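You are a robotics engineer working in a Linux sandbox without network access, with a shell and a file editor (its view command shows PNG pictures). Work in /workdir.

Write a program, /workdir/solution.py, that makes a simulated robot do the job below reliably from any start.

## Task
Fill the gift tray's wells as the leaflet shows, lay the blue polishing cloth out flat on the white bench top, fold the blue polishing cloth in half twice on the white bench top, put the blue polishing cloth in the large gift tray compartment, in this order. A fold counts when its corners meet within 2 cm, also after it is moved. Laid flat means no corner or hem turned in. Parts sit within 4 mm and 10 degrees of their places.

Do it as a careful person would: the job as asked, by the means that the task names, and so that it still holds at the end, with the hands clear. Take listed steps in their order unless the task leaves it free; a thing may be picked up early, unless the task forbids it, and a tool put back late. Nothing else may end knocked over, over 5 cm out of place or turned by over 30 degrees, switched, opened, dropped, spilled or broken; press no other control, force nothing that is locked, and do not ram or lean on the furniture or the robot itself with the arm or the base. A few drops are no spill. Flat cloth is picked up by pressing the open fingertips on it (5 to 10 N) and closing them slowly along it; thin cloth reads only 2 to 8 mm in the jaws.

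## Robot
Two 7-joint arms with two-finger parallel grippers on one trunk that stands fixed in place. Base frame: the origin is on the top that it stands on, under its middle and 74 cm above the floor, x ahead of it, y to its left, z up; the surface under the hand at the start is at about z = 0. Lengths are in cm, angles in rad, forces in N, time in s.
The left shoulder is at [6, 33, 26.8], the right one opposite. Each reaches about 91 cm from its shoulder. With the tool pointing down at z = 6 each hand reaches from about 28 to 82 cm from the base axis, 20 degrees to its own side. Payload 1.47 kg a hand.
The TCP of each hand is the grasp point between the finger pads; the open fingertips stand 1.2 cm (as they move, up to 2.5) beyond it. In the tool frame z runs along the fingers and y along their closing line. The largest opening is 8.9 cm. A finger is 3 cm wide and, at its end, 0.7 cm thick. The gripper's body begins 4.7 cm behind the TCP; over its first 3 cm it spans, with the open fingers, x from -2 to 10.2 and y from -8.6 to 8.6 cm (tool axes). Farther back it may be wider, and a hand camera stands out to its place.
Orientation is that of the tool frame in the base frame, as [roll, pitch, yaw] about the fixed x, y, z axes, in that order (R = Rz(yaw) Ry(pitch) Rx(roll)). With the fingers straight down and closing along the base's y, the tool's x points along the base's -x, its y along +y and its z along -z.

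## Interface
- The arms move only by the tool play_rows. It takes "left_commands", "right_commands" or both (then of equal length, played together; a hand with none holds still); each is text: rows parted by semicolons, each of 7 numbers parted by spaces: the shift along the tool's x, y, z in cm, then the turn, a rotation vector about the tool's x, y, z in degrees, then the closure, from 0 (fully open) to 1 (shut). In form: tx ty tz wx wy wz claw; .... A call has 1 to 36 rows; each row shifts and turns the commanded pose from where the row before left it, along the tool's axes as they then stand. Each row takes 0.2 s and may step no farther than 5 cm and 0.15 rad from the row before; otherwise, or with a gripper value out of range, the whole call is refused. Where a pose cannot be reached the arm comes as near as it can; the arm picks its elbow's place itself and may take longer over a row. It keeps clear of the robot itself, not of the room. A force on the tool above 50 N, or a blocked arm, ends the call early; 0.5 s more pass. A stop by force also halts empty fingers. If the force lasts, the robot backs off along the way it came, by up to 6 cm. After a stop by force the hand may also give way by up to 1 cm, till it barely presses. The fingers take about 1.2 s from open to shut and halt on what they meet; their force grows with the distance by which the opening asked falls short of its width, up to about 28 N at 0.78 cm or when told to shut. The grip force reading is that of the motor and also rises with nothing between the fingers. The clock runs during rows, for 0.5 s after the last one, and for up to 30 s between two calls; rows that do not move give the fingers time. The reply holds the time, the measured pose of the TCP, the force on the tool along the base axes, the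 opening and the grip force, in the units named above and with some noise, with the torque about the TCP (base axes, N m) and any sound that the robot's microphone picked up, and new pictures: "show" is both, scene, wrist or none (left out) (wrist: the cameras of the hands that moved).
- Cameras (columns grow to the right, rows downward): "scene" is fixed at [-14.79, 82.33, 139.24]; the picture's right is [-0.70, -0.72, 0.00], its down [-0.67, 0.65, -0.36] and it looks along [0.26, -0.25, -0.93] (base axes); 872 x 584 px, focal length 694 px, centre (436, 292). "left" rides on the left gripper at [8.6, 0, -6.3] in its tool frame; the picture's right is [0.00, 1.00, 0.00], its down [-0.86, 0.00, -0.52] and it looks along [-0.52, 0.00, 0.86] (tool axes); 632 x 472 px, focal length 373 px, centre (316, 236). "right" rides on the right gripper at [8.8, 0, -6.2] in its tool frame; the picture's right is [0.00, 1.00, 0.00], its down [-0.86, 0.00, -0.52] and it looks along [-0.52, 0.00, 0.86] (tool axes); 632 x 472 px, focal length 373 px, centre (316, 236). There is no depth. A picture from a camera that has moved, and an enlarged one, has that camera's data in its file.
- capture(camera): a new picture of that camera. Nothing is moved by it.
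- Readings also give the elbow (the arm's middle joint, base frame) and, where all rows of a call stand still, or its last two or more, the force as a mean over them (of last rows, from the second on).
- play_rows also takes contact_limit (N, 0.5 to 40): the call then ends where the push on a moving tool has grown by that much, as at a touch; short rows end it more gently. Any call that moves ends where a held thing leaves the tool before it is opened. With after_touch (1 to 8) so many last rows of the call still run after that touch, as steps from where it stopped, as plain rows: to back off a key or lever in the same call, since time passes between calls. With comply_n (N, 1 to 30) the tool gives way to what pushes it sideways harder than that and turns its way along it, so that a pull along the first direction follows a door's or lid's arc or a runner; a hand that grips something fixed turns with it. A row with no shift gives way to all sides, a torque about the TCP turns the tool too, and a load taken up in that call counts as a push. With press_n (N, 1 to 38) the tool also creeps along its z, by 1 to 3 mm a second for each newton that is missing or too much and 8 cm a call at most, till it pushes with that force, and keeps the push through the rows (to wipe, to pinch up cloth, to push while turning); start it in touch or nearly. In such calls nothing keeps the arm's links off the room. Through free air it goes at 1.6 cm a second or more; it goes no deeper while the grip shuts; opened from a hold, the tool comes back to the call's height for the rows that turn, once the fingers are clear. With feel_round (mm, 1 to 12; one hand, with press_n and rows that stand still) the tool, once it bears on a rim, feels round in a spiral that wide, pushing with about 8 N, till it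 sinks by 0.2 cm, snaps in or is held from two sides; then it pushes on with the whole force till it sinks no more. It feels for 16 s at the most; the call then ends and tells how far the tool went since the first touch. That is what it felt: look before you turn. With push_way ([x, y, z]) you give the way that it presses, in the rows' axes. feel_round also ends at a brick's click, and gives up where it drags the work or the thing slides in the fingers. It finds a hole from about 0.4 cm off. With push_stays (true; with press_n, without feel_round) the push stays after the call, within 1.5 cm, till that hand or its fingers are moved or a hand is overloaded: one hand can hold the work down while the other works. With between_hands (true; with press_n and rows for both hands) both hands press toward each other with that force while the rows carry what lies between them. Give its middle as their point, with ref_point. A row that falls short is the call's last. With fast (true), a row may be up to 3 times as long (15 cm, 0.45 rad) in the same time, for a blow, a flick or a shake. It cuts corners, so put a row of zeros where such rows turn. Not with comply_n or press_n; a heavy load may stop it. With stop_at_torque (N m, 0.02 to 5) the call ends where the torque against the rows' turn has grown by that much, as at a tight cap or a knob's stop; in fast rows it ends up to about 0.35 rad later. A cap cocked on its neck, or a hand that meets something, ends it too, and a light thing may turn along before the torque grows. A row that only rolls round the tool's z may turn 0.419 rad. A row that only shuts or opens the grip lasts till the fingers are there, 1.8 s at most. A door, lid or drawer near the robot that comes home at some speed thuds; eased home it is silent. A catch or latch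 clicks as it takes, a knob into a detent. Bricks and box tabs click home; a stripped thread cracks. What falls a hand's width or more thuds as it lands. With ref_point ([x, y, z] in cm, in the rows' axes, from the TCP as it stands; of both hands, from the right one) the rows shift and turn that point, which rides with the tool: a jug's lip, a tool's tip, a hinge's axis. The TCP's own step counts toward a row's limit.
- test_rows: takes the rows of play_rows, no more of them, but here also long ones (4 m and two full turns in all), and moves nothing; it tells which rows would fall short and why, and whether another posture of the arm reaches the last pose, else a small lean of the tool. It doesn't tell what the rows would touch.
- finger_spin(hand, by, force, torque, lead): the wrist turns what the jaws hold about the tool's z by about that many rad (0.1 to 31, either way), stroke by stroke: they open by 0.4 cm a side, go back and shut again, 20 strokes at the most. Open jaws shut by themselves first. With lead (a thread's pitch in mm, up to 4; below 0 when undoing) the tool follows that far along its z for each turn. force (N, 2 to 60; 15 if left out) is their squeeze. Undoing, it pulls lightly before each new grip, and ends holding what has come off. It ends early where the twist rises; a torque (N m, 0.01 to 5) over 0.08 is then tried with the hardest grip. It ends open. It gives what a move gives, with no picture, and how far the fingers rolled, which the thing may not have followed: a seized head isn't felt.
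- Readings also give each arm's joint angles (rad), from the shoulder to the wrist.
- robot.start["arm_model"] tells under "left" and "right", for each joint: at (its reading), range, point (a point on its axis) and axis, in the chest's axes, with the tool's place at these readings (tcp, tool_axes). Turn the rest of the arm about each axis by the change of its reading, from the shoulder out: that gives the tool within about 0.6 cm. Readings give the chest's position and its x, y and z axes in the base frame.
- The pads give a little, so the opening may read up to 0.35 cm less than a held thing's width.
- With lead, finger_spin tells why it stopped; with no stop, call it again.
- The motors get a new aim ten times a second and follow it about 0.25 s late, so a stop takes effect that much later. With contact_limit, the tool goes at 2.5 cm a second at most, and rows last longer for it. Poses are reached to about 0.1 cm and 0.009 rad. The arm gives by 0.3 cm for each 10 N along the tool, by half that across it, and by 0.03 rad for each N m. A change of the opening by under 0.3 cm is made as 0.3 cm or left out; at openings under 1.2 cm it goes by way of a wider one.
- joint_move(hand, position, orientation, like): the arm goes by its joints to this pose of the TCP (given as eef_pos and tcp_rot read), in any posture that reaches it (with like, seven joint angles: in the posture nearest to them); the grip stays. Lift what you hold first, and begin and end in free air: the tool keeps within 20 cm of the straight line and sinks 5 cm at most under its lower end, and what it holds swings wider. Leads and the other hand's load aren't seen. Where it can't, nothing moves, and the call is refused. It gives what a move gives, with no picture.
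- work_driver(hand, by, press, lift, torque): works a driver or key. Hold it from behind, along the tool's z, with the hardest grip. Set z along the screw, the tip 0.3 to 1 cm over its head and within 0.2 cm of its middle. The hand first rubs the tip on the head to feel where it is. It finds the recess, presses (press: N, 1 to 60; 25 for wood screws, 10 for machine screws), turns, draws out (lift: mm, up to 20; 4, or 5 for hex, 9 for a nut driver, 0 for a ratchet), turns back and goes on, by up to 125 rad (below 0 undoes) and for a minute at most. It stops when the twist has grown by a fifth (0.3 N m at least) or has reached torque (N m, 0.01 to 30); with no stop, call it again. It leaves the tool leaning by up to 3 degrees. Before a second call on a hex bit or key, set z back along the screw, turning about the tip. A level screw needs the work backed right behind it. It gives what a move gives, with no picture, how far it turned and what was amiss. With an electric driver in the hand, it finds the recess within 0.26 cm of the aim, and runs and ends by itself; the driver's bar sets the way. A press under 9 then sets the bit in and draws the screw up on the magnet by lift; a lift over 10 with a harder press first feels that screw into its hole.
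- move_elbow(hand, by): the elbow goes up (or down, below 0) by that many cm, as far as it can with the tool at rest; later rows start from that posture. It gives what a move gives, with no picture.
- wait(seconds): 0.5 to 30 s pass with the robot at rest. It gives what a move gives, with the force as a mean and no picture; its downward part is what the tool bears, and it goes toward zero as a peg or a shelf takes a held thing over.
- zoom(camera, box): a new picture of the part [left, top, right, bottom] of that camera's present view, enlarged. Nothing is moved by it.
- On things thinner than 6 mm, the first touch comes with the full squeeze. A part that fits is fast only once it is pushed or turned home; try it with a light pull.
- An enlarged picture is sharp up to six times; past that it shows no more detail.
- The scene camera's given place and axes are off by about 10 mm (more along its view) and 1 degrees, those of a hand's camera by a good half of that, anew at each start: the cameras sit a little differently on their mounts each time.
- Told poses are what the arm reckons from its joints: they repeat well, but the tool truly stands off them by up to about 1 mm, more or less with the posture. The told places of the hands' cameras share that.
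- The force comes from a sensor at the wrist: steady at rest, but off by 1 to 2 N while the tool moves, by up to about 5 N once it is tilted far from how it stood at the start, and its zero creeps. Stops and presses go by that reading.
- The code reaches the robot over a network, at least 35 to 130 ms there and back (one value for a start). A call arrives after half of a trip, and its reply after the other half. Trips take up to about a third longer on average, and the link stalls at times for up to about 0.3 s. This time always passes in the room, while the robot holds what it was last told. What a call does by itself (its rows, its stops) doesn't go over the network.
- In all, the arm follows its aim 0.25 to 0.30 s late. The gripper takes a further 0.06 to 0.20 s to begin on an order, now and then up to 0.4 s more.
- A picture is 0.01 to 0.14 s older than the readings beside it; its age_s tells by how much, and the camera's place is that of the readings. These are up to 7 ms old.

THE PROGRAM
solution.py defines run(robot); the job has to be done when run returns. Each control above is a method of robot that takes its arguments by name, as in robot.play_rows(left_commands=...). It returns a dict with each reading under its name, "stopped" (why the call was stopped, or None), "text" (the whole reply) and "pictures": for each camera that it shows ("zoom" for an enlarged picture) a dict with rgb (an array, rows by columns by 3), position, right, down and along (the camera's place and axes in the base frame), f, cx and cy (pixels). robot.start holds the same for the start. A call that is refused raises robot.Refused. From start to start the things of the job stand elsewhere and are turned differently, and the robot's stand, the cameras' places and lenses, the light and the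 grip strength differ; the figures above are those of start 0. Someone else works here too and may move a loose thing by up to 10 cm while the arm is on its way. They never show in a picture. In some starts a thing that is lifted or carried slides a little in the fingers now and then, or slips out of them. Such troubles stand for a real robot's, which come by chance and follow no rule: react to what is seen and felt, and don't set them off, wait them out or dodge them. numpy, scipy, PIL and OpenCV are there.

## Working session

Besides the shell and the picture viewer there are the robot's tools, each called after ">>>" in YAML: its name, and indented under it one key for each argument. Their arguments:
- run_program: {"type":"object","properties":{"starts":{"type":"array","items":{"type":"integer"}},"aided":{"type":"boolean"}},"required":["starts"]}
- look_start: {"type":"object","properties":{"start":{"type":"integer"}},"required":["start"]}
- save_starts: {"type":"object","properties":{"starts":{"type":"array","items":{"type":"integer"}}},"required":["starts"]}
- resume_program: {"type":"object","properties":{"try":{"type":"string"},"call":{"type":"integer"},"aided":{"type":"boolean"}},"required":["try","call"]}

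Start 0 reads:
t: 0.0
left_eef_pos: [6.89, 73.08, 29.8]
left_tcp_rot: [3.14, 0.002, -3.142]
left_contact_force: [0.0, 0.0, 0.0]
left_moment: [0.0, 0.0, 0.0]
left_width: 8.9
left_grip_force: 0.0
left_joint angles: [-1.503, -0.265, -0.042, 2.114, -0.01, 1.292, 1.602]
left_elbow: [5.6, 30.39, 56.51]
right_eef_pos: [31.6, 5.27, 30.76]
right_tcp_rot: [3.142, 0.0, -3.141]
right_contact_force: [0.0, 0.0, 0.0]
right_moment: [0.0, 0.0, 0.0]
right_width: 8.9
right_grip_force: 0.1
right_joint angles: [0.899, -0.065, 0.08, 1.885, 0.005, 1.321, -2.164]
right_elbow: [7.7, -30.1, 56.39]
chest position: [0.01, -0.04, 26.79]
chest axes: [[1.0, -0.0002, 0.0], [0.0002, 1.0, 0.0], [0.0, 0.0, 1.0]]
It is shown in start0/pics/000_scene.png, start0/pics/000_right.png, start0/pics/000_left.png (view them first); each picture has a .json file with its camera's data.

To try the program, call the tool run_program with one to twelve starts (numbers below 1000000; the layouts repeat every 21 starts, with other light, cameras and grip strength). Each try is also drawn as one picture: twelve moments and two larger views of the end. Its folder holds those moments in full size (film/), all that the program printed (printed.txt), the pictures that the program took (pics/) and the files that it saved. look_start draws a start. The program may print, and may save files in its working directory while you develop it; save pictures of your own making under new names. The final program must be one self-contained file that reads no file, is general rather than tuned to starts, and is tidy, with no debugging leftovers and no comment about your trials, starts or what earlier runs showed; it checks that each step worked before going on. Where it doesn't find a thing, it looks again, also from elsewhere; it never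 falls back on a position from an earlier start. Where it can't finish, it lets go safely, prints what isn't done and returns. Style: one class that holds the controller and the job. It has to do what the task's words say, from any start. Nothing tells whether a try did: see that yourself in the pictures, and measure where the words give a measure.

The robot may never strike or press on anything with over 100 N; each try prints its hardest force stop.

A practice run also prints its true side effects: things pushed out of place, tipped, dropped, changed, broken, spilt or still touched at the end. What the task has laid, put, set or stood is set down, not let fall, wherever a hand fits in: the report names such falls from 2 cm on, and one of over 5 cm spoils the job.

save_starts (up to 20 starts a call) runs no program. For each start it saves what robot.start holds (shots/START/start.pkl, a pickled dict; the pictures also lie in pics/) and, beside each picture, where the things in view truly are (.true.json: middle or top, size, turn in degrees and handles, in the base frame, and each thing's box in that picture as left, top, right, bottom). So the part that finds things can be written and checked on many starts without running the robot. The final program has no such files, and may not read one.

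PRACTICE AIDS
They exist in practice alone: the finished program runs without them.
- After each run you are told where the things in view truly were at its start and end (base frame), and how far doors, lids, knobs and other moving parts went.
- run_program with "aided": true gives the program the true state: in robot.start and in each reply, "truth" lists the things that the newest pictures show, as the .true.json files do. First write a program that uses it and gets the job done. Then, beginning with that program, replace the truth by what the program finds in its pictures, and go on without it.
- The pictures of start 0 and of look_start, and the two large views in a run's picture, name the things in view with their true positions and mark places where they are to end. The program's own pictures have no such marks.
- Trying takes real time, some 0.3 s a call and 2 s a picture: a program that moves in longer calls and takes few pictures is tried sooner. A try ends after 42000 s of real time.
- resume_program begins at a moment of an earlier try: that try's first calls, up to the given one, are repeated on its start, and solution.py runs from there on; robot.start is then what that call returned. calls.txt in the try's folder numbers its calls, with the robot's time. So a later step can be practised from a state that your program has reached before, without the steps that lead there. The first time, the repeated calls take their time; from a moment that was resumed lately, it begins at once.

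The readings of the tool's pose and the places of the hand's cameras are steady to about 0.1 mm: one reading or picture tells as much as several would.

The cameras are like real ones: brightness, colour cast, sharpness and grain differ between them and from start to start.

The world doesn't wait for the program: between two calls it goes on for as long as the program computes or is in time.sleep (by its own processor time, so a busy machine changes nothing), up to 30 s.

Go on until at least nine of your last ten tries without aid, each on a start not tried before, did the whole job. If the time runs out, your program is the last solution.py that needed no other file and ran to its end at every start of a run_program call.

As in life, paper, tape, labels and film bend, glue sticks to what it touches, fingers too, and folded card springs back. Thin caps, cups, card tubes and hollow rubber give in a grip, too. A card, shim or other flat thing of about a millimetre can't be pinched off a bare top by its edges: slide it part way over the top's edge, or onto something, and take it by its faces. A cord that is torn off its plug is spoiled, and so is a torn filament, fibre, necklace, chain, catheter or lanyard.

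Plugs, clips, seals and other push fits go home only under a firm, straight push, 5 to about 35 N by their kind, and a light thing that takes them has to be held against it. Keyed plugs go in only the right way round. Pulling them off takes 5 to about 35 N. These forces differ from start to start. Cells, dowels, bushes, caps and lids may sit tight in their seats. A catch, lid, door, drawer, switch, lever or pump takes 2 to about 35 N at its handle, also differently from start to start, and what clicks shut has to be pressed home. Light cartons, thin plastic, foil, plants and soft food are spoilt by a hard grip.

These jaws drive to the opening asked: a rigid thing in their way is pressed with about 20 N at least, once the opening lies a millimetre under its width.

```bash
cd /workdir; ls -laR . | head -50; for f in start0/pics/*.json; do echo $f; cat $f; echo; done; nproc; free -g; python3 -c "import cv2, scipy, numpy; print(cv2.__version__, scipy.__version__, numpy.__version__)"
```

```text
.:
total 16
drwxr-xr-x  4 agent agent 4096 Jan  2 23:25 .
drwxr-xr-x 22 root  root  4096 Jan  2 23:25 ..
drwxr-xr-x  2 agent agent 4096 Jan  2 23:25 pics
drwxr-xr-x  3 agent agent 4096 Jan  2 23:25 start0

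./pics:
total 8
drwxr-xr-x 2 agent agent 4096 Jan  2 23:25 .
drwxr-xr-x 4 agent agent 4096 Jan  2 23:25 ..

./start0:
total 12
drwxr-xr-x 3 agent agent 4096 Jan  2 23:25 .
drwxr-xr-x 4 agent agent 4096 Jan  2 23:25 ..
drwxr-xr-x 2 agent agent 4096 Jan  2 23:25 pics

./start0/pics:
total 1448
drwxr-xr-x 2 agent agent   4096 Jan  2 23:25 .
drwxr-xr-x 3 agent agent   4096 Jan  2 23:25 ..
-rw-r--r-- 1 agent agent    189 Jan  1  1970 000_left.json
-rw-r--r-- 1 agent agent 334104 Jan  1  1970 000_left.png
-rw-r--r-- 1 agent agent    191 Jan  1  1970 000_right.json
-rw-r--r-- 1 agent agent 274179 Jan  1  1970 000_right.png
-rw-r--r-- 1 agent agent    197 Jan  1  1970 000_scene.json
-rw-r--r-- 1 agent agent 851748 Jan  1  1970 000_scene.png
start0/pics/000_left.json
{"position": [-1.66, 73.1, 36.09], "right": [-0.0009, 1.0, 0.0015], "down": [0.8554, -0.0, 0.5181], "along": [0.5181, 0.0018, -0.8553], "f": 372.8, "cx": 316.0, "cy": 236.0, "age_s": 0.027}
start0/pics/000_right.json
{"position": [22.81, 5.19, 36.98], "right": [0.0005, 1.0, 0.0005], "down": [0.8557, -0.0007, 0.5174], "along": [0.5174, 0.0003, -0.8557], "f": 372.8, "cx": 316.0, "cy": 236.0, "age_s": 0.032}
start0/pics/000_scene.json
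{"position": [-14.79, 82.33, 139.24], "right": [-0.6976, -0.7165, 0.0], "down": [-0.6687, 0.651, -0.3593], "along": [0.2574, -0.2506, -0.9332], "f": 694.4, "cx": 436.0, "cy": 292.0, "age_s": 0.049}
2
               total        used        free      shared  buff/cache   available
Mem:               3           0           3           0           0           3
Swap:              0           0           0
4.12.0 1.16.1 2.3.5
```

View /workdir/start0/pics/000_scene.png

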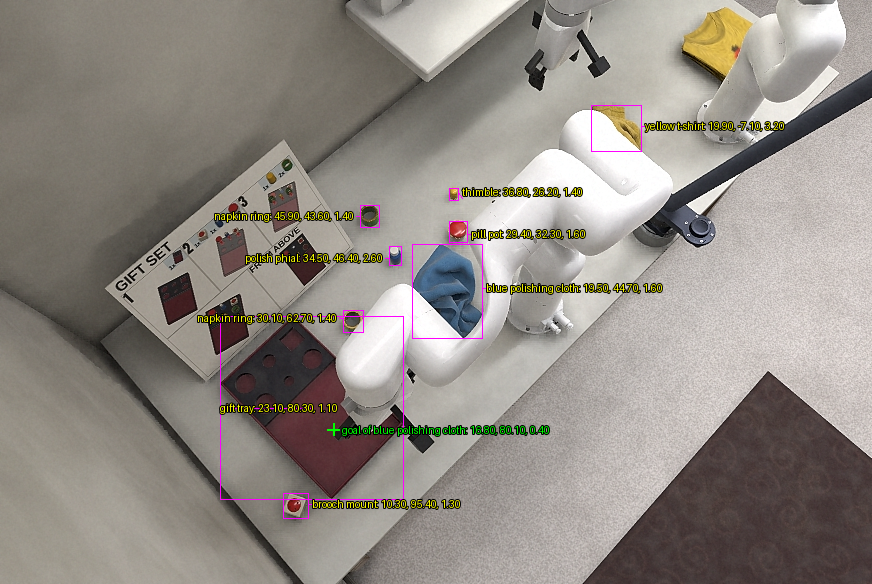

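View /workdir/start0/pics/000_right.png

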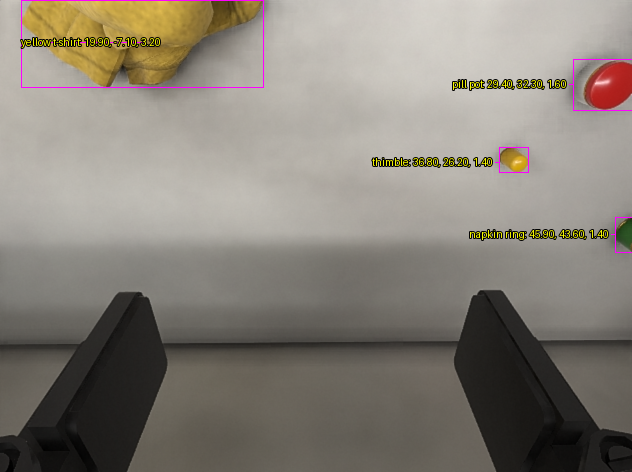

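View /workdir/start0/pics/000_left.png

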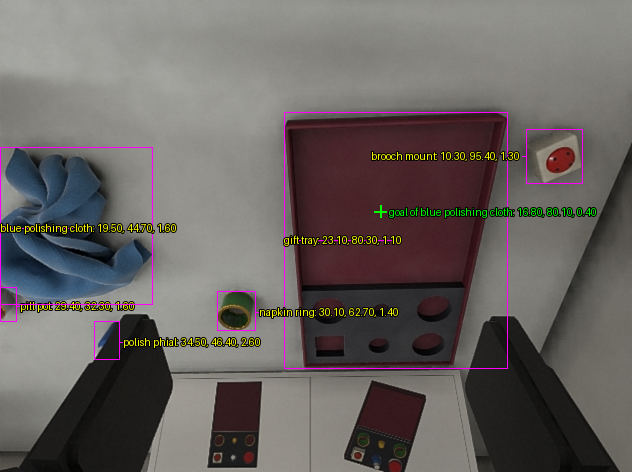

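>>> save_starts:
  starts: [0,1,2,3,4,5,6,7,8,9,10,11,12,13,14,15,16,17,18,19]

```text
shots/0: start.pkl, pics/000_scene.true.json, pics/000_right.true.json, pics/000_left.true.json
shots/1: start.pkl, pics/000_scene.true.json, pics/000_right.true.json, pics/000_left.true.json
shots/2: start.pkl, pics/000_scene.true.json, pics/000_right.true.json, pics/000_left.true.json
shots/3: start.pkl, pics/000_scene.true.json, pics/000_right.true.json, pics/000_left.true.json
shots/4: start.pkl, pics/000_scene.true.json, pics/000_right.true.json, pics/000_left.true.json
shots/5: start.pkl, pics/000_scene.true.json, pics/000_right.true.json, pics/000_left.true.json
shots/6: start.pkl, pics/000_scene.true.json, pics/000_right.true.json, pics/000_left.true.json
shots/7: start.pkl, pics/000_scene.true.json, pics/000_right.true.json, pics/000_left.true.json
shots/8: start.pkl, pics/000_scene.true.json, pics/000_right.true.json, pics/000_left.true.json
shots/9: start.pkl, pics/000_scene.true.json, pics/000_right.true.json, pics/000_left.true.json
shots/10: start.pkl, pics/000_scene.true.json, pics/000_right.true.json, pics/000_left.true.json
shots/11: start.pkl, pics/000_scene.true.json, pics/000_right.true.json, pics/000_left.true.json
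shots/12: start.pkl, pics/000_scene.true.json, pics/000_right.true.json, pics/000_left.true.json
shots/13: start.pkl, pics/000_scene.true.json, pics/000_right.true.json, pics/000_left.true.json
shots/14: start.pkl, pics/000_scene.true.json, pics/000_right.true.json, pics/000_left.true.json
shots/15: start.pkl, pics/000_scene.true.json, pics/000_right.true.json, pics/000_left.true.json
shots/16: start.pkl, pics/000_scene.true.json, pics/000_right.true.json, pics/000_left.true.json
shots/17: start.pkl, pics/000_scene.true.json, pics/000_right.true.json, pics/000_left.true.json
shots/18: start.pkl, pics/000_scene.true.json, pics/000_right.true.json, pics/000_left.true.json
shots/19: start.pkl, pics/000_scene.true.json, pics/000_right.true.json, pics/000_left.true.json
```

>>> look_start:
  start: 1

```text
t: 0.0
left_eef_pos: [6.8, 73.07, 34.17]
left_tcp_rot: [3.14, 0.002, -3.14]
left_contact_force: [0.0, 0.0, 0.0]
left_moment: [0.0, 0.0, 0.0]
left_width: 8.88
left_grip_force: 0.0
left_joint angles: [-1.504, -0.265, -0.04, 1.99, -0.01, 1.415, 1.602]
left_elbow: [5.6, 30.41, 56.5]
right_eef_pos: [31.96, 2.07, 25.37]
right_tcp_rot: [3.139, 0.0, -3.142]
right_contact_force: [0.0, 0.0, 0.0]
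right_moment: [0.0, 0.0, 0.0]
right_width: 8.88
right_grip_force: 0.0
right_joint angles: [0.843, -0.129, 0.086, 2.107, 0.014, 1.161, -2.218]
right_elbow: [6.6, -31.59, 56.51]
chest position: [0.01, 0.0, 26.8]
chest axes: [[1.0, 0.0, 0.0], [0.0, 1.0, 0.0], [0.0, 0.0, 1.0]]
head pan, tilt: [0.182, 1.159]
pictures: runs/002_start1/pics/000_scene.png, runs/002_start1/pics/000_right.png, runs/002_start1/pics/000_left.png
```

```bash
cd /workdir; cat shots/0/pics/000_scene.true.json; echo; python3 -c "
import pickle
d=pickle.load(open('shots/0/start.pkl','rb'))
for k,v in d.items():
    if k=='pictures':
        for c,p in v.items(): print(c,{a:(b if a!='rgb' else b.shape) for a,b in p.items()})
    else: print(k,':',v)
"
```

```text
{"time_s": 0.0, "things": [{"name": "gift tray", "centre": [23.1, 80.3, 1.1], "size": [20.0, 32.5, 2.2], "yaw": -88.0, "tilt": 0, "foot_top_z": [0.0, 2.2], "box": [220, 316, 403, 499]}, {"name": "napkin ring", "centre": [45.9, 43.6, 1.4], "size": [4.0, 3.8, 2.8], "yaw": -110.0, "tilt": 0, "foot_top_z": [0.0, 2.8], "box": [360, 205, 379, 227]}, {"name": "thimble", "centre": [36.8, 26.2, 1.4], "size": [2.0, 2.0, 2.7], "yaw": -66.0, "tilt": 0, "foot_top_z": [0.0, 2.7], "box": [449, 188, 458, 200]}, {"name": "napkin ring", "centre": [30.1, 62.7, 1.4], "size": [4.0, 3.8, 2.8], "yaw": -126.0, "tilt": 0, "foot_top_z": [0.0, 2.8], "box": [343, 310, 363, 332]}, {"name": "pill pot", "centre": [29.4, 32.3, 1.6], "size": [4.0, 4.0, 3.1], "yaw": -116.0, "tilt": 0, "foot_top_z": [0.0, 3.1], "box": [449, 221, 467, 242]}, {"name": "polish phial", "centre": [34.5, 46.4, 2.6], "size": [2.6, 2.6, 5.2], "yaw": -54.0, "tilt": 0, "foot_top_z": [0.0, 5.2], "box": [389, 246, 401, 265]}, {"name": "brooch mount", "centre": [10.3, 95.4, 1.3], "size": [3.6, 3.6, 2.5], "yaw":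 -62.0, "tilt": 0, "foot_top_z": [0.0, 2.5], "box": [283, 493, 308, 518]}, {"name": "blue polishing cloth", "centre": [19.5, 44.7, 1.6], "corners": [[30.4, 36.7, 0.1], [22.7, 53.4, 0.1], [11.0, 49.1, 1.4], [22.1, 35.5, 2.1]], "top_z": 6.1, "own_corners": [[13.7, 49.4, 0.1], [9.6, 43.4, 1.0], [29.2, 41.0, 0.1], [22.7, 53.4, 0.1]], "lies_open": 0.26, "box": [412, 244, 482, 338]}, {"name": "white bench top", "top": [29.6, 19.2, 0.0], "size": [166.5, 68.0], "yaw": -90.0}, {"name": "large gift tray compartment", "top": [16.8, 80.1, 0.4], "size": [19.0, 19.0], "yaw": -88.0}, {"name": "yellow t-shirt", "centre": [19.9, -7.1, 3.2], "corners": [[29.8, -11.5, 0.2], [12.8, 2.9, 0.4], [9.8, -2.0, 0.4], [24.6, -18.8, 0.8]], "top_z": 11.1, "own_corners": [[12.0, -7.5, 0.1], [19.2, -6.7, 0.1], [24.8, -16.9, 0.1], [14.4, 0.6, 0.1]], "lies_open": 0.2, "neck": [28.3, -9.3, 0.5], "box": [591, 105, 641, 151]}]}
stopped : None
text : t: 0.0
left_eef_pos: [6.89, 73.08, 29.8]
left_tcp_rot: [3.14, 0.002, -3.142]
left_contact_force: [0.0, 0.0, 0.0]
left_moment: [0.0, 0.0, 0.0]
left_width: 8.9
left_grip_force: 0.0
left_joint angles: [-1.503, -0.265, -0.042, 2.114, -0.01, 1.292, 1.602]
left_elbow: [5.6, 30.39, 56.51]
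right_eef_pos: [31.6, 5.27, 30.76]
right_tcp_rot: [3.142, 0.0, -3.141]
right_contact_force: [0.0, 0.0, 0.0]
right_moment: [0.0, 0.0, 0.0]
right_width: 8.9
right_grip_force: 0.1
right_joint angles: [0.899, -0.065, 0.08, 1.885, 0.005, 1.321, -2.164]
right_elbow: [7.7, -30.1, 56.39]
chest position: [0.01, -0.04, 26.79]
chest axes: [[1.0, -0.0002, 0.0], [0.0002, 1.0, 0.0], [0.0, 0.0, 1.0]]
t : 0.0
left_eef_pos : [6.89, 73.08, 29.8]
left_tcp_rot : [3.14, 0.002, -3.142]
left_contact_force : [0.0, 0.0, 0.0]
left_moment : [0.0, 0.0, 0.0]
left_width : 8.9
left_grip_force : 0.0
left_joint angles : [-1.503, -0.265, -0.042, 2.114, -0.01, 1.292, 1.602]
left_elbow : [5.6, 30.39, 56.51]
right_eef_pos : [31.6, 5.27, 30.76]
right_tcp_rot : [3.142, 0.0, -3.141]
right_contact_force : [0.0, 0.0, 0.0]
right_moment : [0.0, 0.0, 0.0]
right_width : 8.9
right_grip_force : 0.1
right_joint angles : [0.899, -0.065, 0.08, 1.885, 0.005, 1.321, -2.164]
right_elbow : [7.7, -30.1, 56.39]
chest position : [0.01, -0.04, 26.79]
chest axes : [[1.0, -0.0002, 0.0], [0.0002, 1.0, 0.0], [0.0, 0.0, 1.0]]
scene {'position': array([-14.79,  82.33, 139.24]), 'right': array([-0.6976, -0.7165,  0.    ]), 'down': array([-0.6687,  0.651 , -0.3593]), 'along': array([ 0.2574, -0.2506, -0.9332]), 'f': 694.4, 'cx': 436.0, 'cy': 292.0, 'age_s': 0.049, 'rgb': (584, 872, 3)}
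right {'position': array([22.81,  5.19, 36.98]), 'right': array([5.e-04, 1.e+00, 5.e-04]), 'down': array([ 8.557e-01, -7.000e-04,  5.174e-01]), 'along': array([ 5.174e-01,  3.000e-04, -8.557e-01]), 'f': 372.8, 'cx': 316.0, 'cy': 236.0, 'age_s': 0.032, 'rgb': (472, 632, 3)}
left {'position': array([-1.66, 73.1 , 36.09]), 'right': array([-9.0e-04,  1.0e+00,  1.5e-03]), 'down': array([ 0.8554, -0.    ,  0.5181]), 'along': array([ 0.5181,  0.0018, -0.8553]), 'f': 372.8, 'cx': 316.0, 'cy': 236.0, 'age_s': 0.027, 'rgb': (472, 632, 3)}
arm_model : {'left': {'at': [-1.50186, -0.26546, -0.04206, 2.11412, -0.01047, 1.29154, 1.60291], 'range': [[-3.05433, 3.05433], [-2.02458, 2.05949], [-3.05433, 3.05433], [-0.05236, 3.15905], [-3.05433, 3.05433], [-1.65806, 3.10669], [-3.05433, 3.05433]], 'point': [[6.0, 33.0, 0.0], [6.0, 33.0, 0.0], [5.47, 25.33, 28.28], [5.6, 30.4, 29.65], [6.61, 65.44, 27.71], [6.61, 65.44, 27.71], [6.86, 73.05, 18.01]], 'axis': [[0.0, 0.0, -1.0], [-0.9976, 0.0688, 0.0], [0.0181, 0.2617, -0.965], [-0.9995, 0.0282, -0.0111], [-0.0302, -0.9611, 0.2744], [-0.9995, 0.0311, -0.0011], [-0.0011, -0.0011, 1.0]], 'slides': [False, False, False, False, False, False, False], 'tcp': [6.87, 73.07, 3.03], 'tool_axes': [[-1.0, -0.001, -0.0011], [-0.001, 1.0, 0.0011], [0.0011, 0.0011, -1.0]]}, 'right': {'at': [0.89832, -0.06528, 0.08046, 1.88513, 0.00541, 1.32121, -2.16421], 'range': [[-3.05433, 3.05433], [-2.02458, 2.05949], [-3.05433, 3.05433], [-0.05236, 3.15905], [-3.05433, 3.05433], [-1.65806, 3.10669], [-3.05433, 3.05433]], 'point': [[6.0, -33.0, 0.0], [6.0, -33.0, 0.0], [4.81, -34.49, 29.24], [7.73, -30.15, 29.58], [27.33, -1.02, 28.64], [27.33, -1.02, 28.64], [31.58, 5.28, 18.95]], 'axis': [[0.0, 0.0, 1.0], [-0.7822, 0.623, 0.0], [-0.0406, -0.051, 0.9979], [-0.8297, 0.5582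, -0.0052], [0.542, 0.8034, -0.2467], [-0.829, 0.5593, -0.0001], [0.0002, 0.0002, -1.0]], 'slides': [False, False, False, False, False, False, False], 'tcp': [31.59, 5.28, 3.97], 'tool_axes': [[-1.0, 0.0002, -0.0002], [0.0002, 1.0, 0.0002], [0.0002, 0.0002, -1.0]]}}
```

>>> save_starts:
  starts: [20,21,22,23,24,25,26,27,28,29,30,31,32,33,34,35,36,37,38,39]

```text
shots/20: start.pkl, pics/000_scene.true.json, pics/000_right.true.json, pics/000_left.true.json
shots/21: start.pkl, pics/000_scene.true.json, pics/000_right.true.json, pics/000_left.true.json
shots/22: start.pkl, pics/000_scene.true.json, pics/000_right.true.json, pics/000_left.true.json
shots/23: start.pkl, pics/000_scene.true.json, pics/000_right.true.json, pics/000_left.true.json
shots/24: start.pkl, pics/000_scene.true.json, pics/000_right.true.json, pics/000_left.true.json
shots/25: start.pkl, pics/000_scene.true.json, pics/000_right.true.json, pics/000_left.true.json
shots/26: start.pkl, pics/000_scene.true.json, pics/000_right.true.json, pics/000_left.true.json
shots/27: start.pkl, pics/000_scene.true.json, pics/000_right.true.json, pics/000_left.true.json
shots/28: start.pkl, pics/000_scene.true.json, pics/000_right.true.json, pics/000_left.true.json
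shots/29: start.pkl, pics/000_scene.true.json, pics/000_right.true.json, pics/000_left.true.json
shots/30: start.pkl, pics/000_scene.true.json, pics/000_right.true.json, pics/000_left.true.json
shots/31: start.pkl, pics/000_scene.true.json, pics/000_right.true.json, pics/000_left.true.json
shots/32: start.pkl, pics/000_scene.true.json, pics/000_right.true.json, pics/000_left.true.json
shots/33: start.pkl, pics/000_scene.true.json, pics/000_right.true.json, pics/000_left.true.json
shots/34: start.pkl, pics/000_scene.true.json, pics/000_right.true.json, pics/000_left.true.json
shots/35: start.pkl, pics/000_scene.true.json, pics/000_right.true.json, pics/000_left.true.json
shots/36: start.pkl, pics/000_scene.true.json, pics/000_right.true.json, pics/000_left.true.json
shots/37: start.pkl, pics/000_scene.true.json, pics/000_right.true.json, pics/000_left.true.json
shots/38: start.pkl, pics/000_scene.true.json, pics/000_right.true.json, pics/000_left.true.json
shots/39: start.pkl, pics/000_scene.true.json, pics/000_right.true.json, pics/000_left.true.json
```

```bash
cd /workdir; mkdir -p tmp; cat > montage.py <<'E'
import sys,cv2,numpy as np
def montage(files,cols,w,out):
    ims=[]
    for f in files:
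        im=cv2.imread(f) if isinstance(f,str) else f
        im=cv2.resize(im,(w,int(im.shape[0]*w/im.shape[1])),interpolation=cv2.INTER_AREA)
        if isinstance(f,str): cv2.putText(im,f[-34:],(3,12),0,0.4,(0,255,255),1)
        ims.append(im)
    h=max(i.shape[0] for i in ims)
    rows=(len(ims)+cols-1)//cols
    M=np.zeros((rows*h,cols*w,3),np.uint8)
    for k,i in enumerate(ims): M[k//cols*h:k//cols*h+i.shape[0],k%cols*w:k%cols*w+w]=i
    cv2.imwrite(out,M)
if __name__=='__main__': montage(sys.argv[4:],int(sys.argv[2]),int(sys.argv[3]),sys.argv[1])
E
python3 montage.py tmp/a.png 2 872 shots/{1,2,3,4,5,6}/pics/000_scene.png; python3 montage.py tmp/b.png 3 640 shots/{7,8,9,10,11,12,13,14,15}/pics/000_scene.png
```

```text
(no output)
```

View /workdir/tmp/a.png

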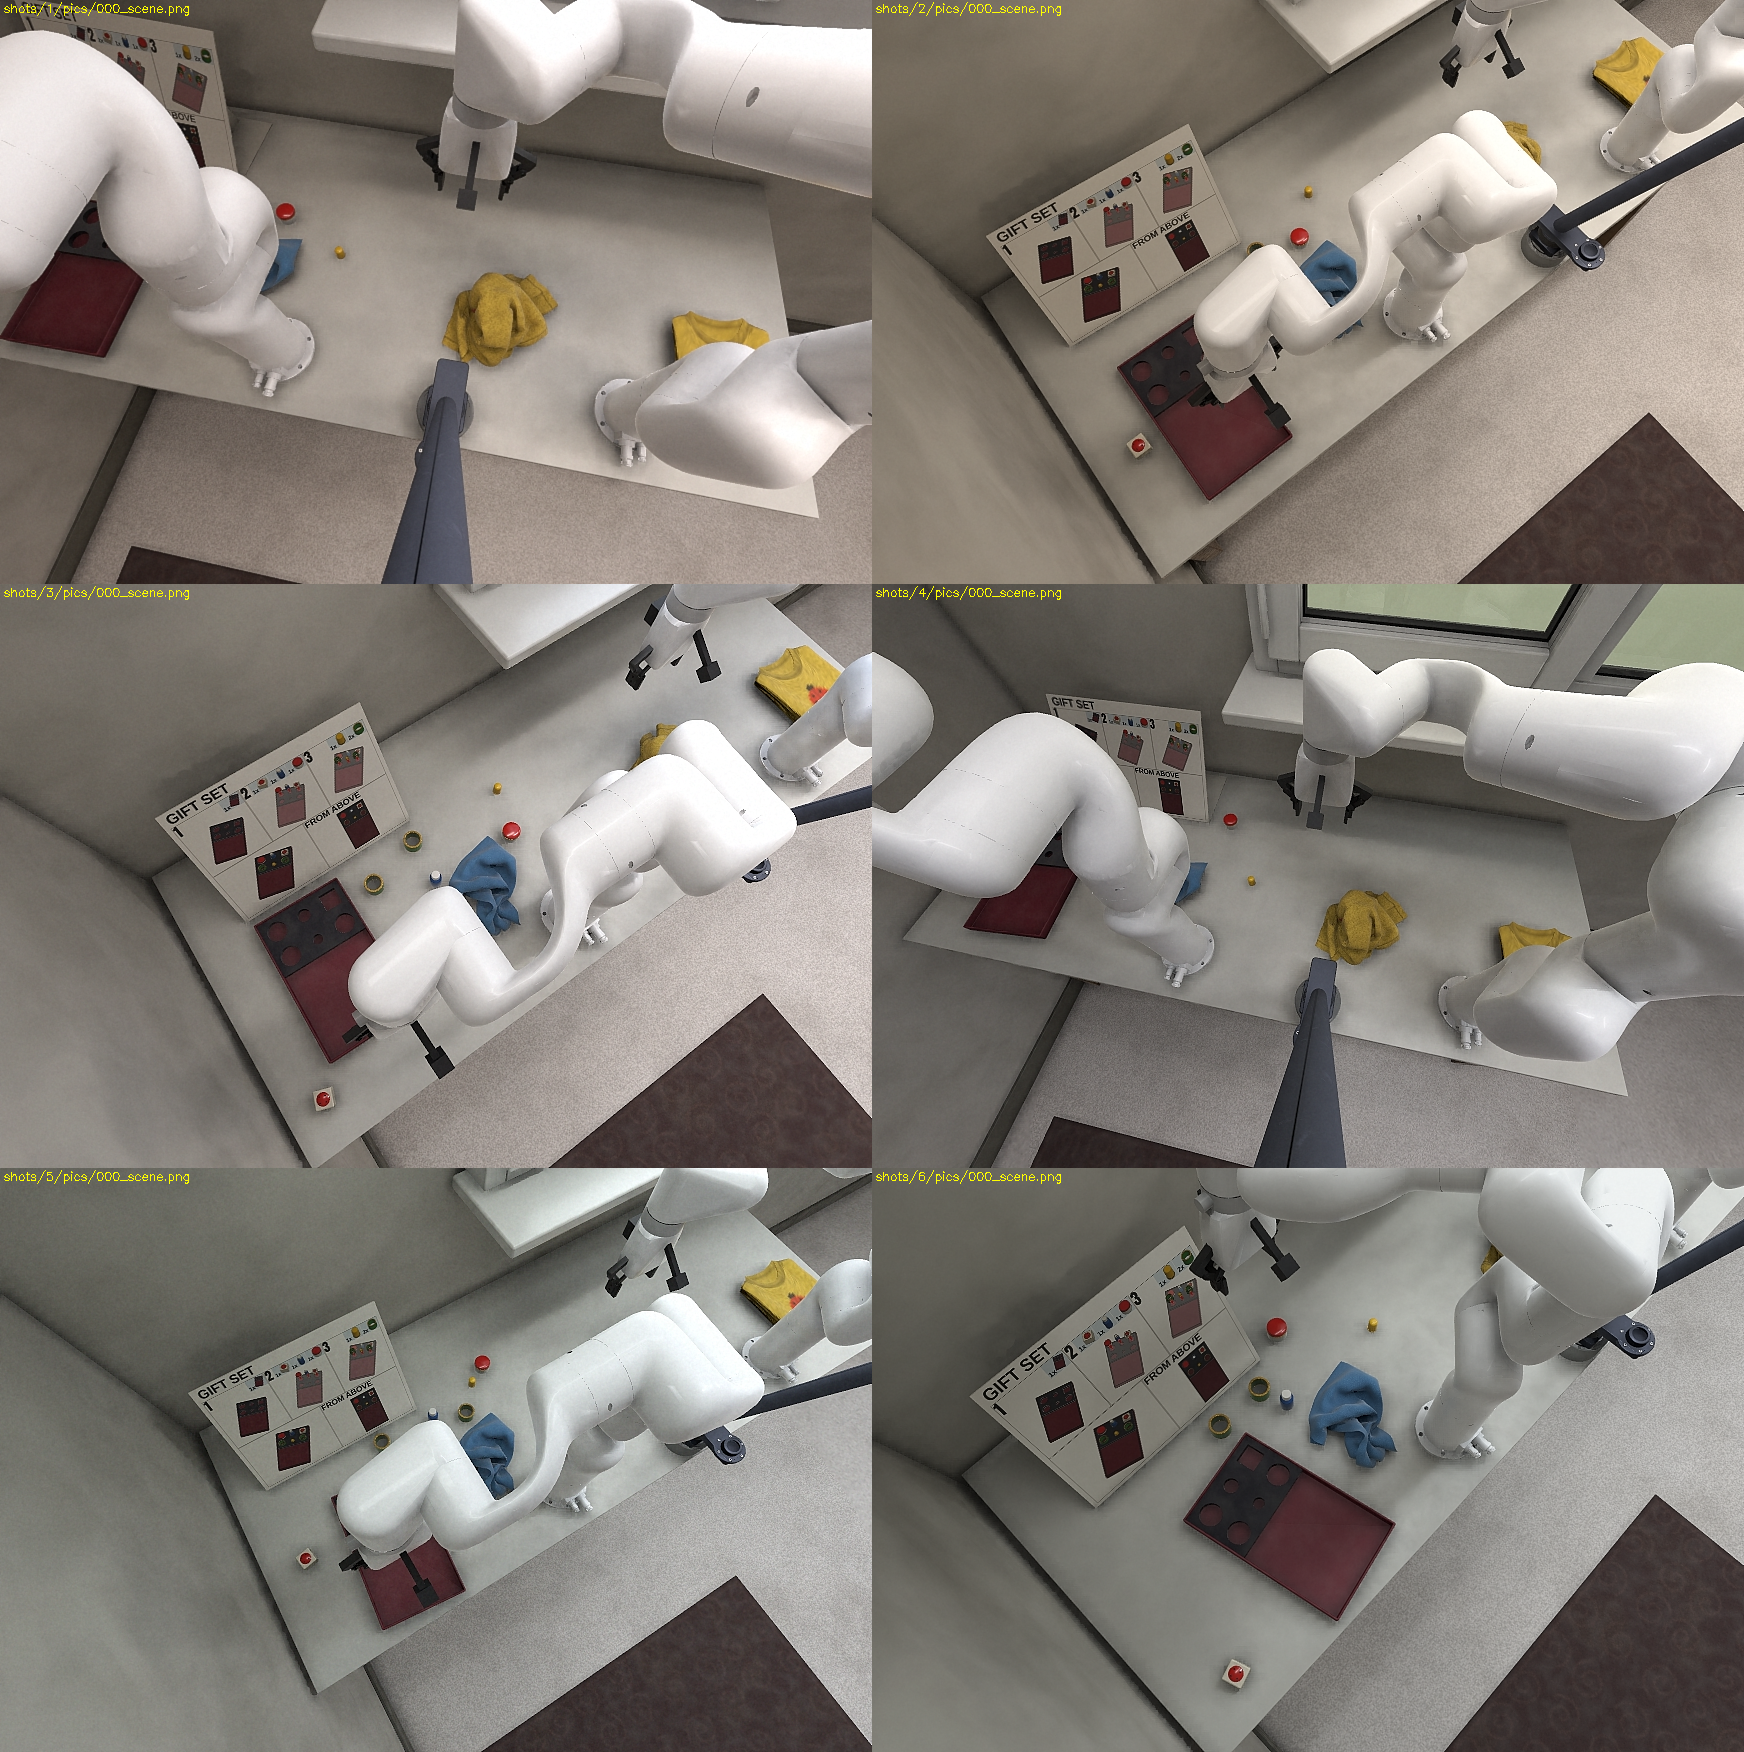

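View /workdir/tmp/b.png

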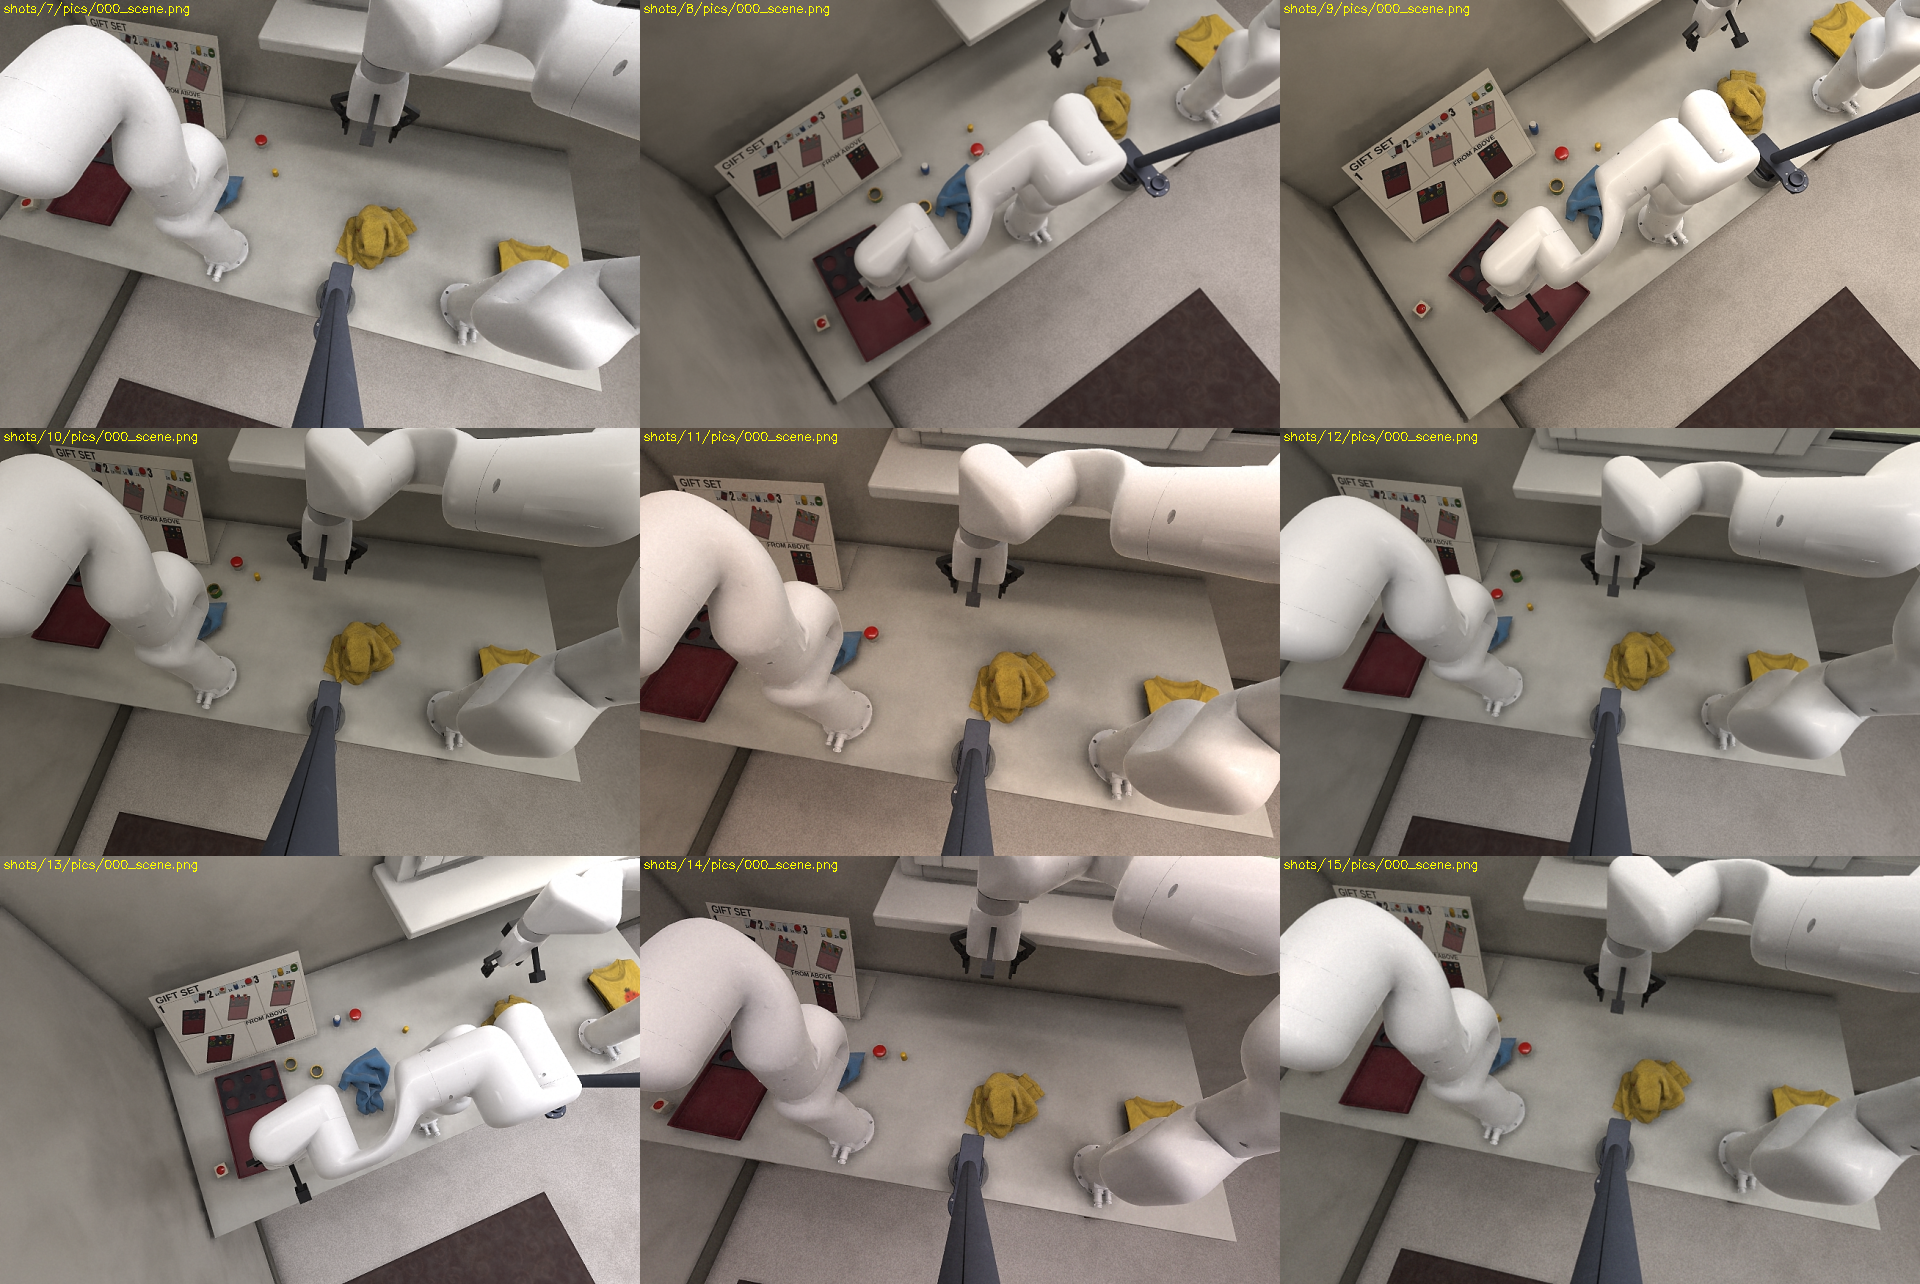

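```bash
cd /workdir; cat > tab.py <<'E'
import json,glob,pickle,numpy as np
for s in list(range(23)):
    T={}
    for c in ['scene','left','right']:
        for t in json.load(open(f'shots/{s}/pics/000_{c}.true.json'))['things']:
            T[(t['name'],tuple(t.get('centre',t.get('top'))))]=t
    d=pickle.load(open(f'shots/{s}/start.pkl','rb'))
    out=[]
    for (n,p),t in sorted(T.items()):
        if n.startswith('large'): continue
        out.append(f"{n.split()[-1][:5]} {p[0]:.0f},{p[1]:.0f}"+(f"/{t['yaw']:.0f}" if n in('gift tray','brooch mount','white bench top') else ''))
    print(s,'|'.join(out))
    print('    L',np.round(d['left_eef_pos']),'R',np.round(d['right_eef_pos']),'cam',np.round(d['pictures']['scene']['position']),[ (round(p['f']),p['rgb'].shape[1]) for p in d['pictures'].values()])
E
python3 tab.py; python3 - <<'E'
import json
for s in [0,1,2,3,4,5,6,21,22]:
  for c in ['scene']:
    for t in json.load(open(f'/workdir/shots/{s}/pics/000_{c}.true.json'))['things']:
        if 'cloth' in t['name']: print(s,t['own_corners'],t['lies_open'],t['top_z'])
E
```

```text
0 cloth 20,45|mount 10,95/-62|tray 23,80/-88|ring 30,63|ring 46,44|pot 29,32|phial 34,46|thimb 37,26|top 30,19/-90|t-shi 20,-7
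    L [ 7. 73. 30.] R [32.  5. 31.] cam [-15.  82. 139.] [(694, 872), (373, 632), (373, 632)]
1 cloth 20,45|mount 18,94/-98|tray 14,76/-89|ring 28,58|ring 31,48|pot 35,42|phial 38,50|thimb 28,28|top 30,19/-90|t-shi 20,-7
    L [ 7. 73. 34.] R [32.  2. 25.] cam [-10.   1.  77.] [(408, 872), (373, 632), (373, 632)]
2 cloth 20,45|mount 17,94/-89|tray 17,79/-90|ring 32,61|ring 36,51|pot 34,42|phial 25,64|thimb 42,33|top 30,19/-90|t-shi 20,-7
    L [ 7. 73. 35.] R [32.  2. 30.] cam [-21.  82. 139.] [(699, 872), (373, 632), (373, 632)]
3 cloth 20,45|mount 4,95/-110|tray 25,80/-92|ring 35,64|ring 38,52|pot 28,32|phial 28,53|thimb 38,28|top 30,19/-90|t-shi 20,-7
    L [ 7. 73. 33.] R [32.  0. 28.] cam [  0.  72. 111.] [(531, 872), (373, 632), (373, 632)]
4 cloth 20,45|mount 10,96/-82|tray 17,80/-86|ring 28,64|ring 32,54|pot 45,34|phial 38,56|thimb 27,23|top 30,19/-90|t-shi 20,-7
    L [ 7. 73. 35.] R [32.  6. 28.] cam [-9.  1. 78.] [(327, 872), (373, 632), (373, 632)]
5 cloth 20,45|mount 21,93/-80|tray 14,74/-96|ring 33,43|ring 37,65|pot 43,32|phial 36,50|thimb 40,37|top 30,19/-90|t-shi 20,-7
    L [ 7. 73. 35.] R [32.  3. 27.] cam [ -5.  73. 108.] [(458, 872), (373, 632), (373, 632)]
6 cloth 20,45|mount 3,91/-71|tray 14,67/-78|leafl 51,69|ring 37,63|ring 37,53|pot 44,41|phial 31,51|thimb 31,27|top 30,19/-90|t-shi 20,-7
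    L [42. 48. 31.] R [32.  1. 29.] cam [ -1.  81. 105.] [(591, 872), (373, 632), (373, 632)]
7 cloth 20,45|mount 5,96/-58|tray 21,80/-89|ring 31,58|ring 35,51|pot 44,35|phial 38,60|thimb 34,27|top 30,19/-90|t-shi 20,-7
    L [ 7. 73. 32.] R [32.  1. 30.] cam [-10.   1.  77.] [(378, 872), (373, 632), (373, 632)]
8 cloth 20,45|mount 14,96/-99|tray 14,80/-94|ring 26,55|ring 37,64|pot 32,32|phial 35,48|thimb 39,30|top 30,19/-90|t-shi 20,-7
    L [ 7. 73. 30.] R [32.  3. 26.] cam [-16.  72. 144.] [(688, 872), (373, 632), (373, 632)]
9 cloth 20,45|mount 25,98/-74|tray 15,74/-75|ring 31,50|ring 38,65|pot 38,43|phial 50,45|thimb 34,34|top 30,19/-90|t-shi 20,-7
    L [ 7. 73. 31.] R [32.  2. 30.] cam [-15.  71. 144.] [(733, 872), (373, 632), (373, 632)]
10 cloth 20,45|mount 13,97/-71|tray 25,80/-89|ring 32,56|ring 33,41|pot 45,37|phial 39,61|thimb 41,29|top 30,19/-90|t-shi 20,-7
    L [ 7. 73. 31.] R [32.  5. 24.] cam [-10.   1.  77.] [(373, 872), (373, 632), (373, 632)]
11 cloth 20,45|mount 25,95/-101|tray 15,78/-91|ring 27,54|ring 36,70|pot 29,33|phial 35,63|top 30,19/-90|t-shi 20,-7
    L [ 7. 73. 25.] R [32.  4. 25.] cam [-9.  1. 77.] [(417, 872), (373, 632), (373, 632)]
12 cloth 20,45|mount 22,87/-58|tray 15,70/-89|ring 29,54|ring 46,39|pot 37,44|phial 39,61|thimb 34,31|top 30,19/-90|t-shi 20,-7
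    L [ 7. 73. 35.] R [32.  2. 24.] cam [-10.   1.  77.] [(350, 872), (373, 632), (373, 632)]
13 cloth 20,45|mount 12,96/-85|tray 23,80/-95|ring 29,58|ring 35,65|pot 43,39|phial 43,45|thimb 32,25|top 30,19/-90|t-shi 20,-7
    L [ 7. 73. 31.] R [32.  2. 26.] cam [ -0.  68. 109.] [(484, 872), (373, 632), (373, 632)]
14 cloth 20,45|mount 4,87/-104|tray 15,71/-92|ring 36,49|ring 36,67|pot 30,32|phial 36,58|thimb 30,24|top 30,19/-90|t-shi 20,-7
    L [ 7. 73. 28.] R [39.  2. 32.] cam [-9.  1. 77.] [(393, 872), (373, 632), (373, 632)]
15 cloth 20,45|mount 9,94/-89|tray 16,70/-87|ring 34,51|ring 38,70|pot 26,32|phial 38,59|thimb 36,45|top 30,19/-90|t-shi 20,-7
    L [ 7. 73. 32.] R [32.  4. 26.] cam [-10.   1.  77.] [(381, 872), (373, 632), (373, 632)]
16 cloth 20,45|mount 20,88/-129|tray 16,73/-93|ring 26,58|ring 37,50|pot 29,51|phial 38,60|thimb 35,40|top 30,19/-90|t-shi 20,-7
    L [ 7. 73. 34.] R [32.  0. 28.] cam [-10.   1.  77.] [(405, 872), (373, 632), (373, 632)]
17 cloth 20,45|mount 26,94/-112|tray 16,77/-93|ring 31,57|ring 46,46|pot 38,44|phial 39,60|thimb 33,25|top 30,19/-90|t-shi 20,-7
    L [ 7. 73. 31.] R [32.  6. 25.] cam [ -4.  66. 109.] [(572, 872), (373, 632), (373, 632)]
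18 cloth 20,45|mount 14,90/-102|tray 15,69/-81|ring 36,69|ring 48,38|pot 39,44|phial 30,50|thimb 38,27|top 30,19/-90|t-shi 20,-7
    L [ 7. 73. 31.] R [39.  3. 34.] cam [-9.  1. 77.] [(382, 872), (373, 632), (373, 632)]
19 cloth 20,45|mount 20,96/-92|tray 14,78/-82|ring 33,50|ring 40,67|pot 34,43|phial 32,59|thimb 39,34
    L [ 7. 73. 32.] R [39.  7. 32.] cam [ -5.  72. 109.] [(451, 872), (373, 632), (373, 632)]
20 cloth 20,45|mount 22,90/-82|tray 17,71/-91|ring 38,68|ring 45,39|pot 34,41|phial 32,54|thimb 30,32|top 30,19/-90|t-shi 20,-7
    L [ 7. 73. 31.] R [39.  0. 34.] cam [ -3.  69. 110.] [(477, 872), (373, 632), (373, 632)]
21 cloth 20,45|mount 10,95/-62|tray 23,80/-88|ring 30,63|ring 46,44|pot 29,32|phial 34,46|thimb 37,26|top 30,19/-90|t-shi 20,-7
    L [ 7. 73. 35.] R [39.  6. 33.] cam [-9.  1. 77.] [(375, 872), (373, 632), (373, 632)]
22 cloth 20,45|mount 18,94/-98|tray 14,76/-89|ring 28,58|ring 31,48|pot 35,42|phial 38,50|thimb 28,28|top 30,19/-90|t-shi 20,-7
    L [ 7. 73. 29.] R [39.  4. 34.] cam [ -3.  69. 113.] [(433, 872), (373, 632), (373, 632)]
0 [[13.7, 49.4, 0.1], [9.6, 43.4, 1.0], [29.2, 41.0, 0.1], [22.7, 53.4, 0.1]] 0.26 6.1
1 [[13.6, 49.4, 0.1], [9.6, 43.4, 1.0], [29.2, 41.0, 0.1], [22.7, 53.4, 0.1]] 0.26 6.1
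2 [[13.6, 49.4, 0.1], [9.6, 43.4, 1.0], [29.2, 41.0, 0.1], [22.7, 53.4, 0.1]] 0.26 6.1
3 [[13.6, 49.4, 0.1], [9.6, 43.4, 1.0], [29.2, 41.0, 0.1], [22.7, 53.4, 0.1]] 0.26 6.1
4 [[13.7, 49.4, 0.1], [9.6, 43.4, 1.0], [29.2, 41.0, 0.1], [22.7, 53.4, 0.1]] 0.26 6.1
5 [[13.7, 49.4, 0.1], [9.6, 43.4, 1.0], [29.2, 41.0, 0.1], [22.7, 53.4, 0.1]] 0.26 6.1
6 [[13.6, 49.4, 0.1], [9.6, 43.4, 1.0], [29.2, 41.0, 0.1], [22.7, 53.4, 0.1]] 0.26 6.1
21 [[13.7, 49.4, 0.1], [9.6, 43.4, 1.0], [29.2, 41.0, 0.1], [22.7, 53.4, 0.1]] 0.26 6.1
22 [[13.7, 49.4, 0.1], [9.6, 43.4, 1.0], [29.2, 41.0, 0.1], [22.7, 53.4, 0.1]] 0.26 6.1
```

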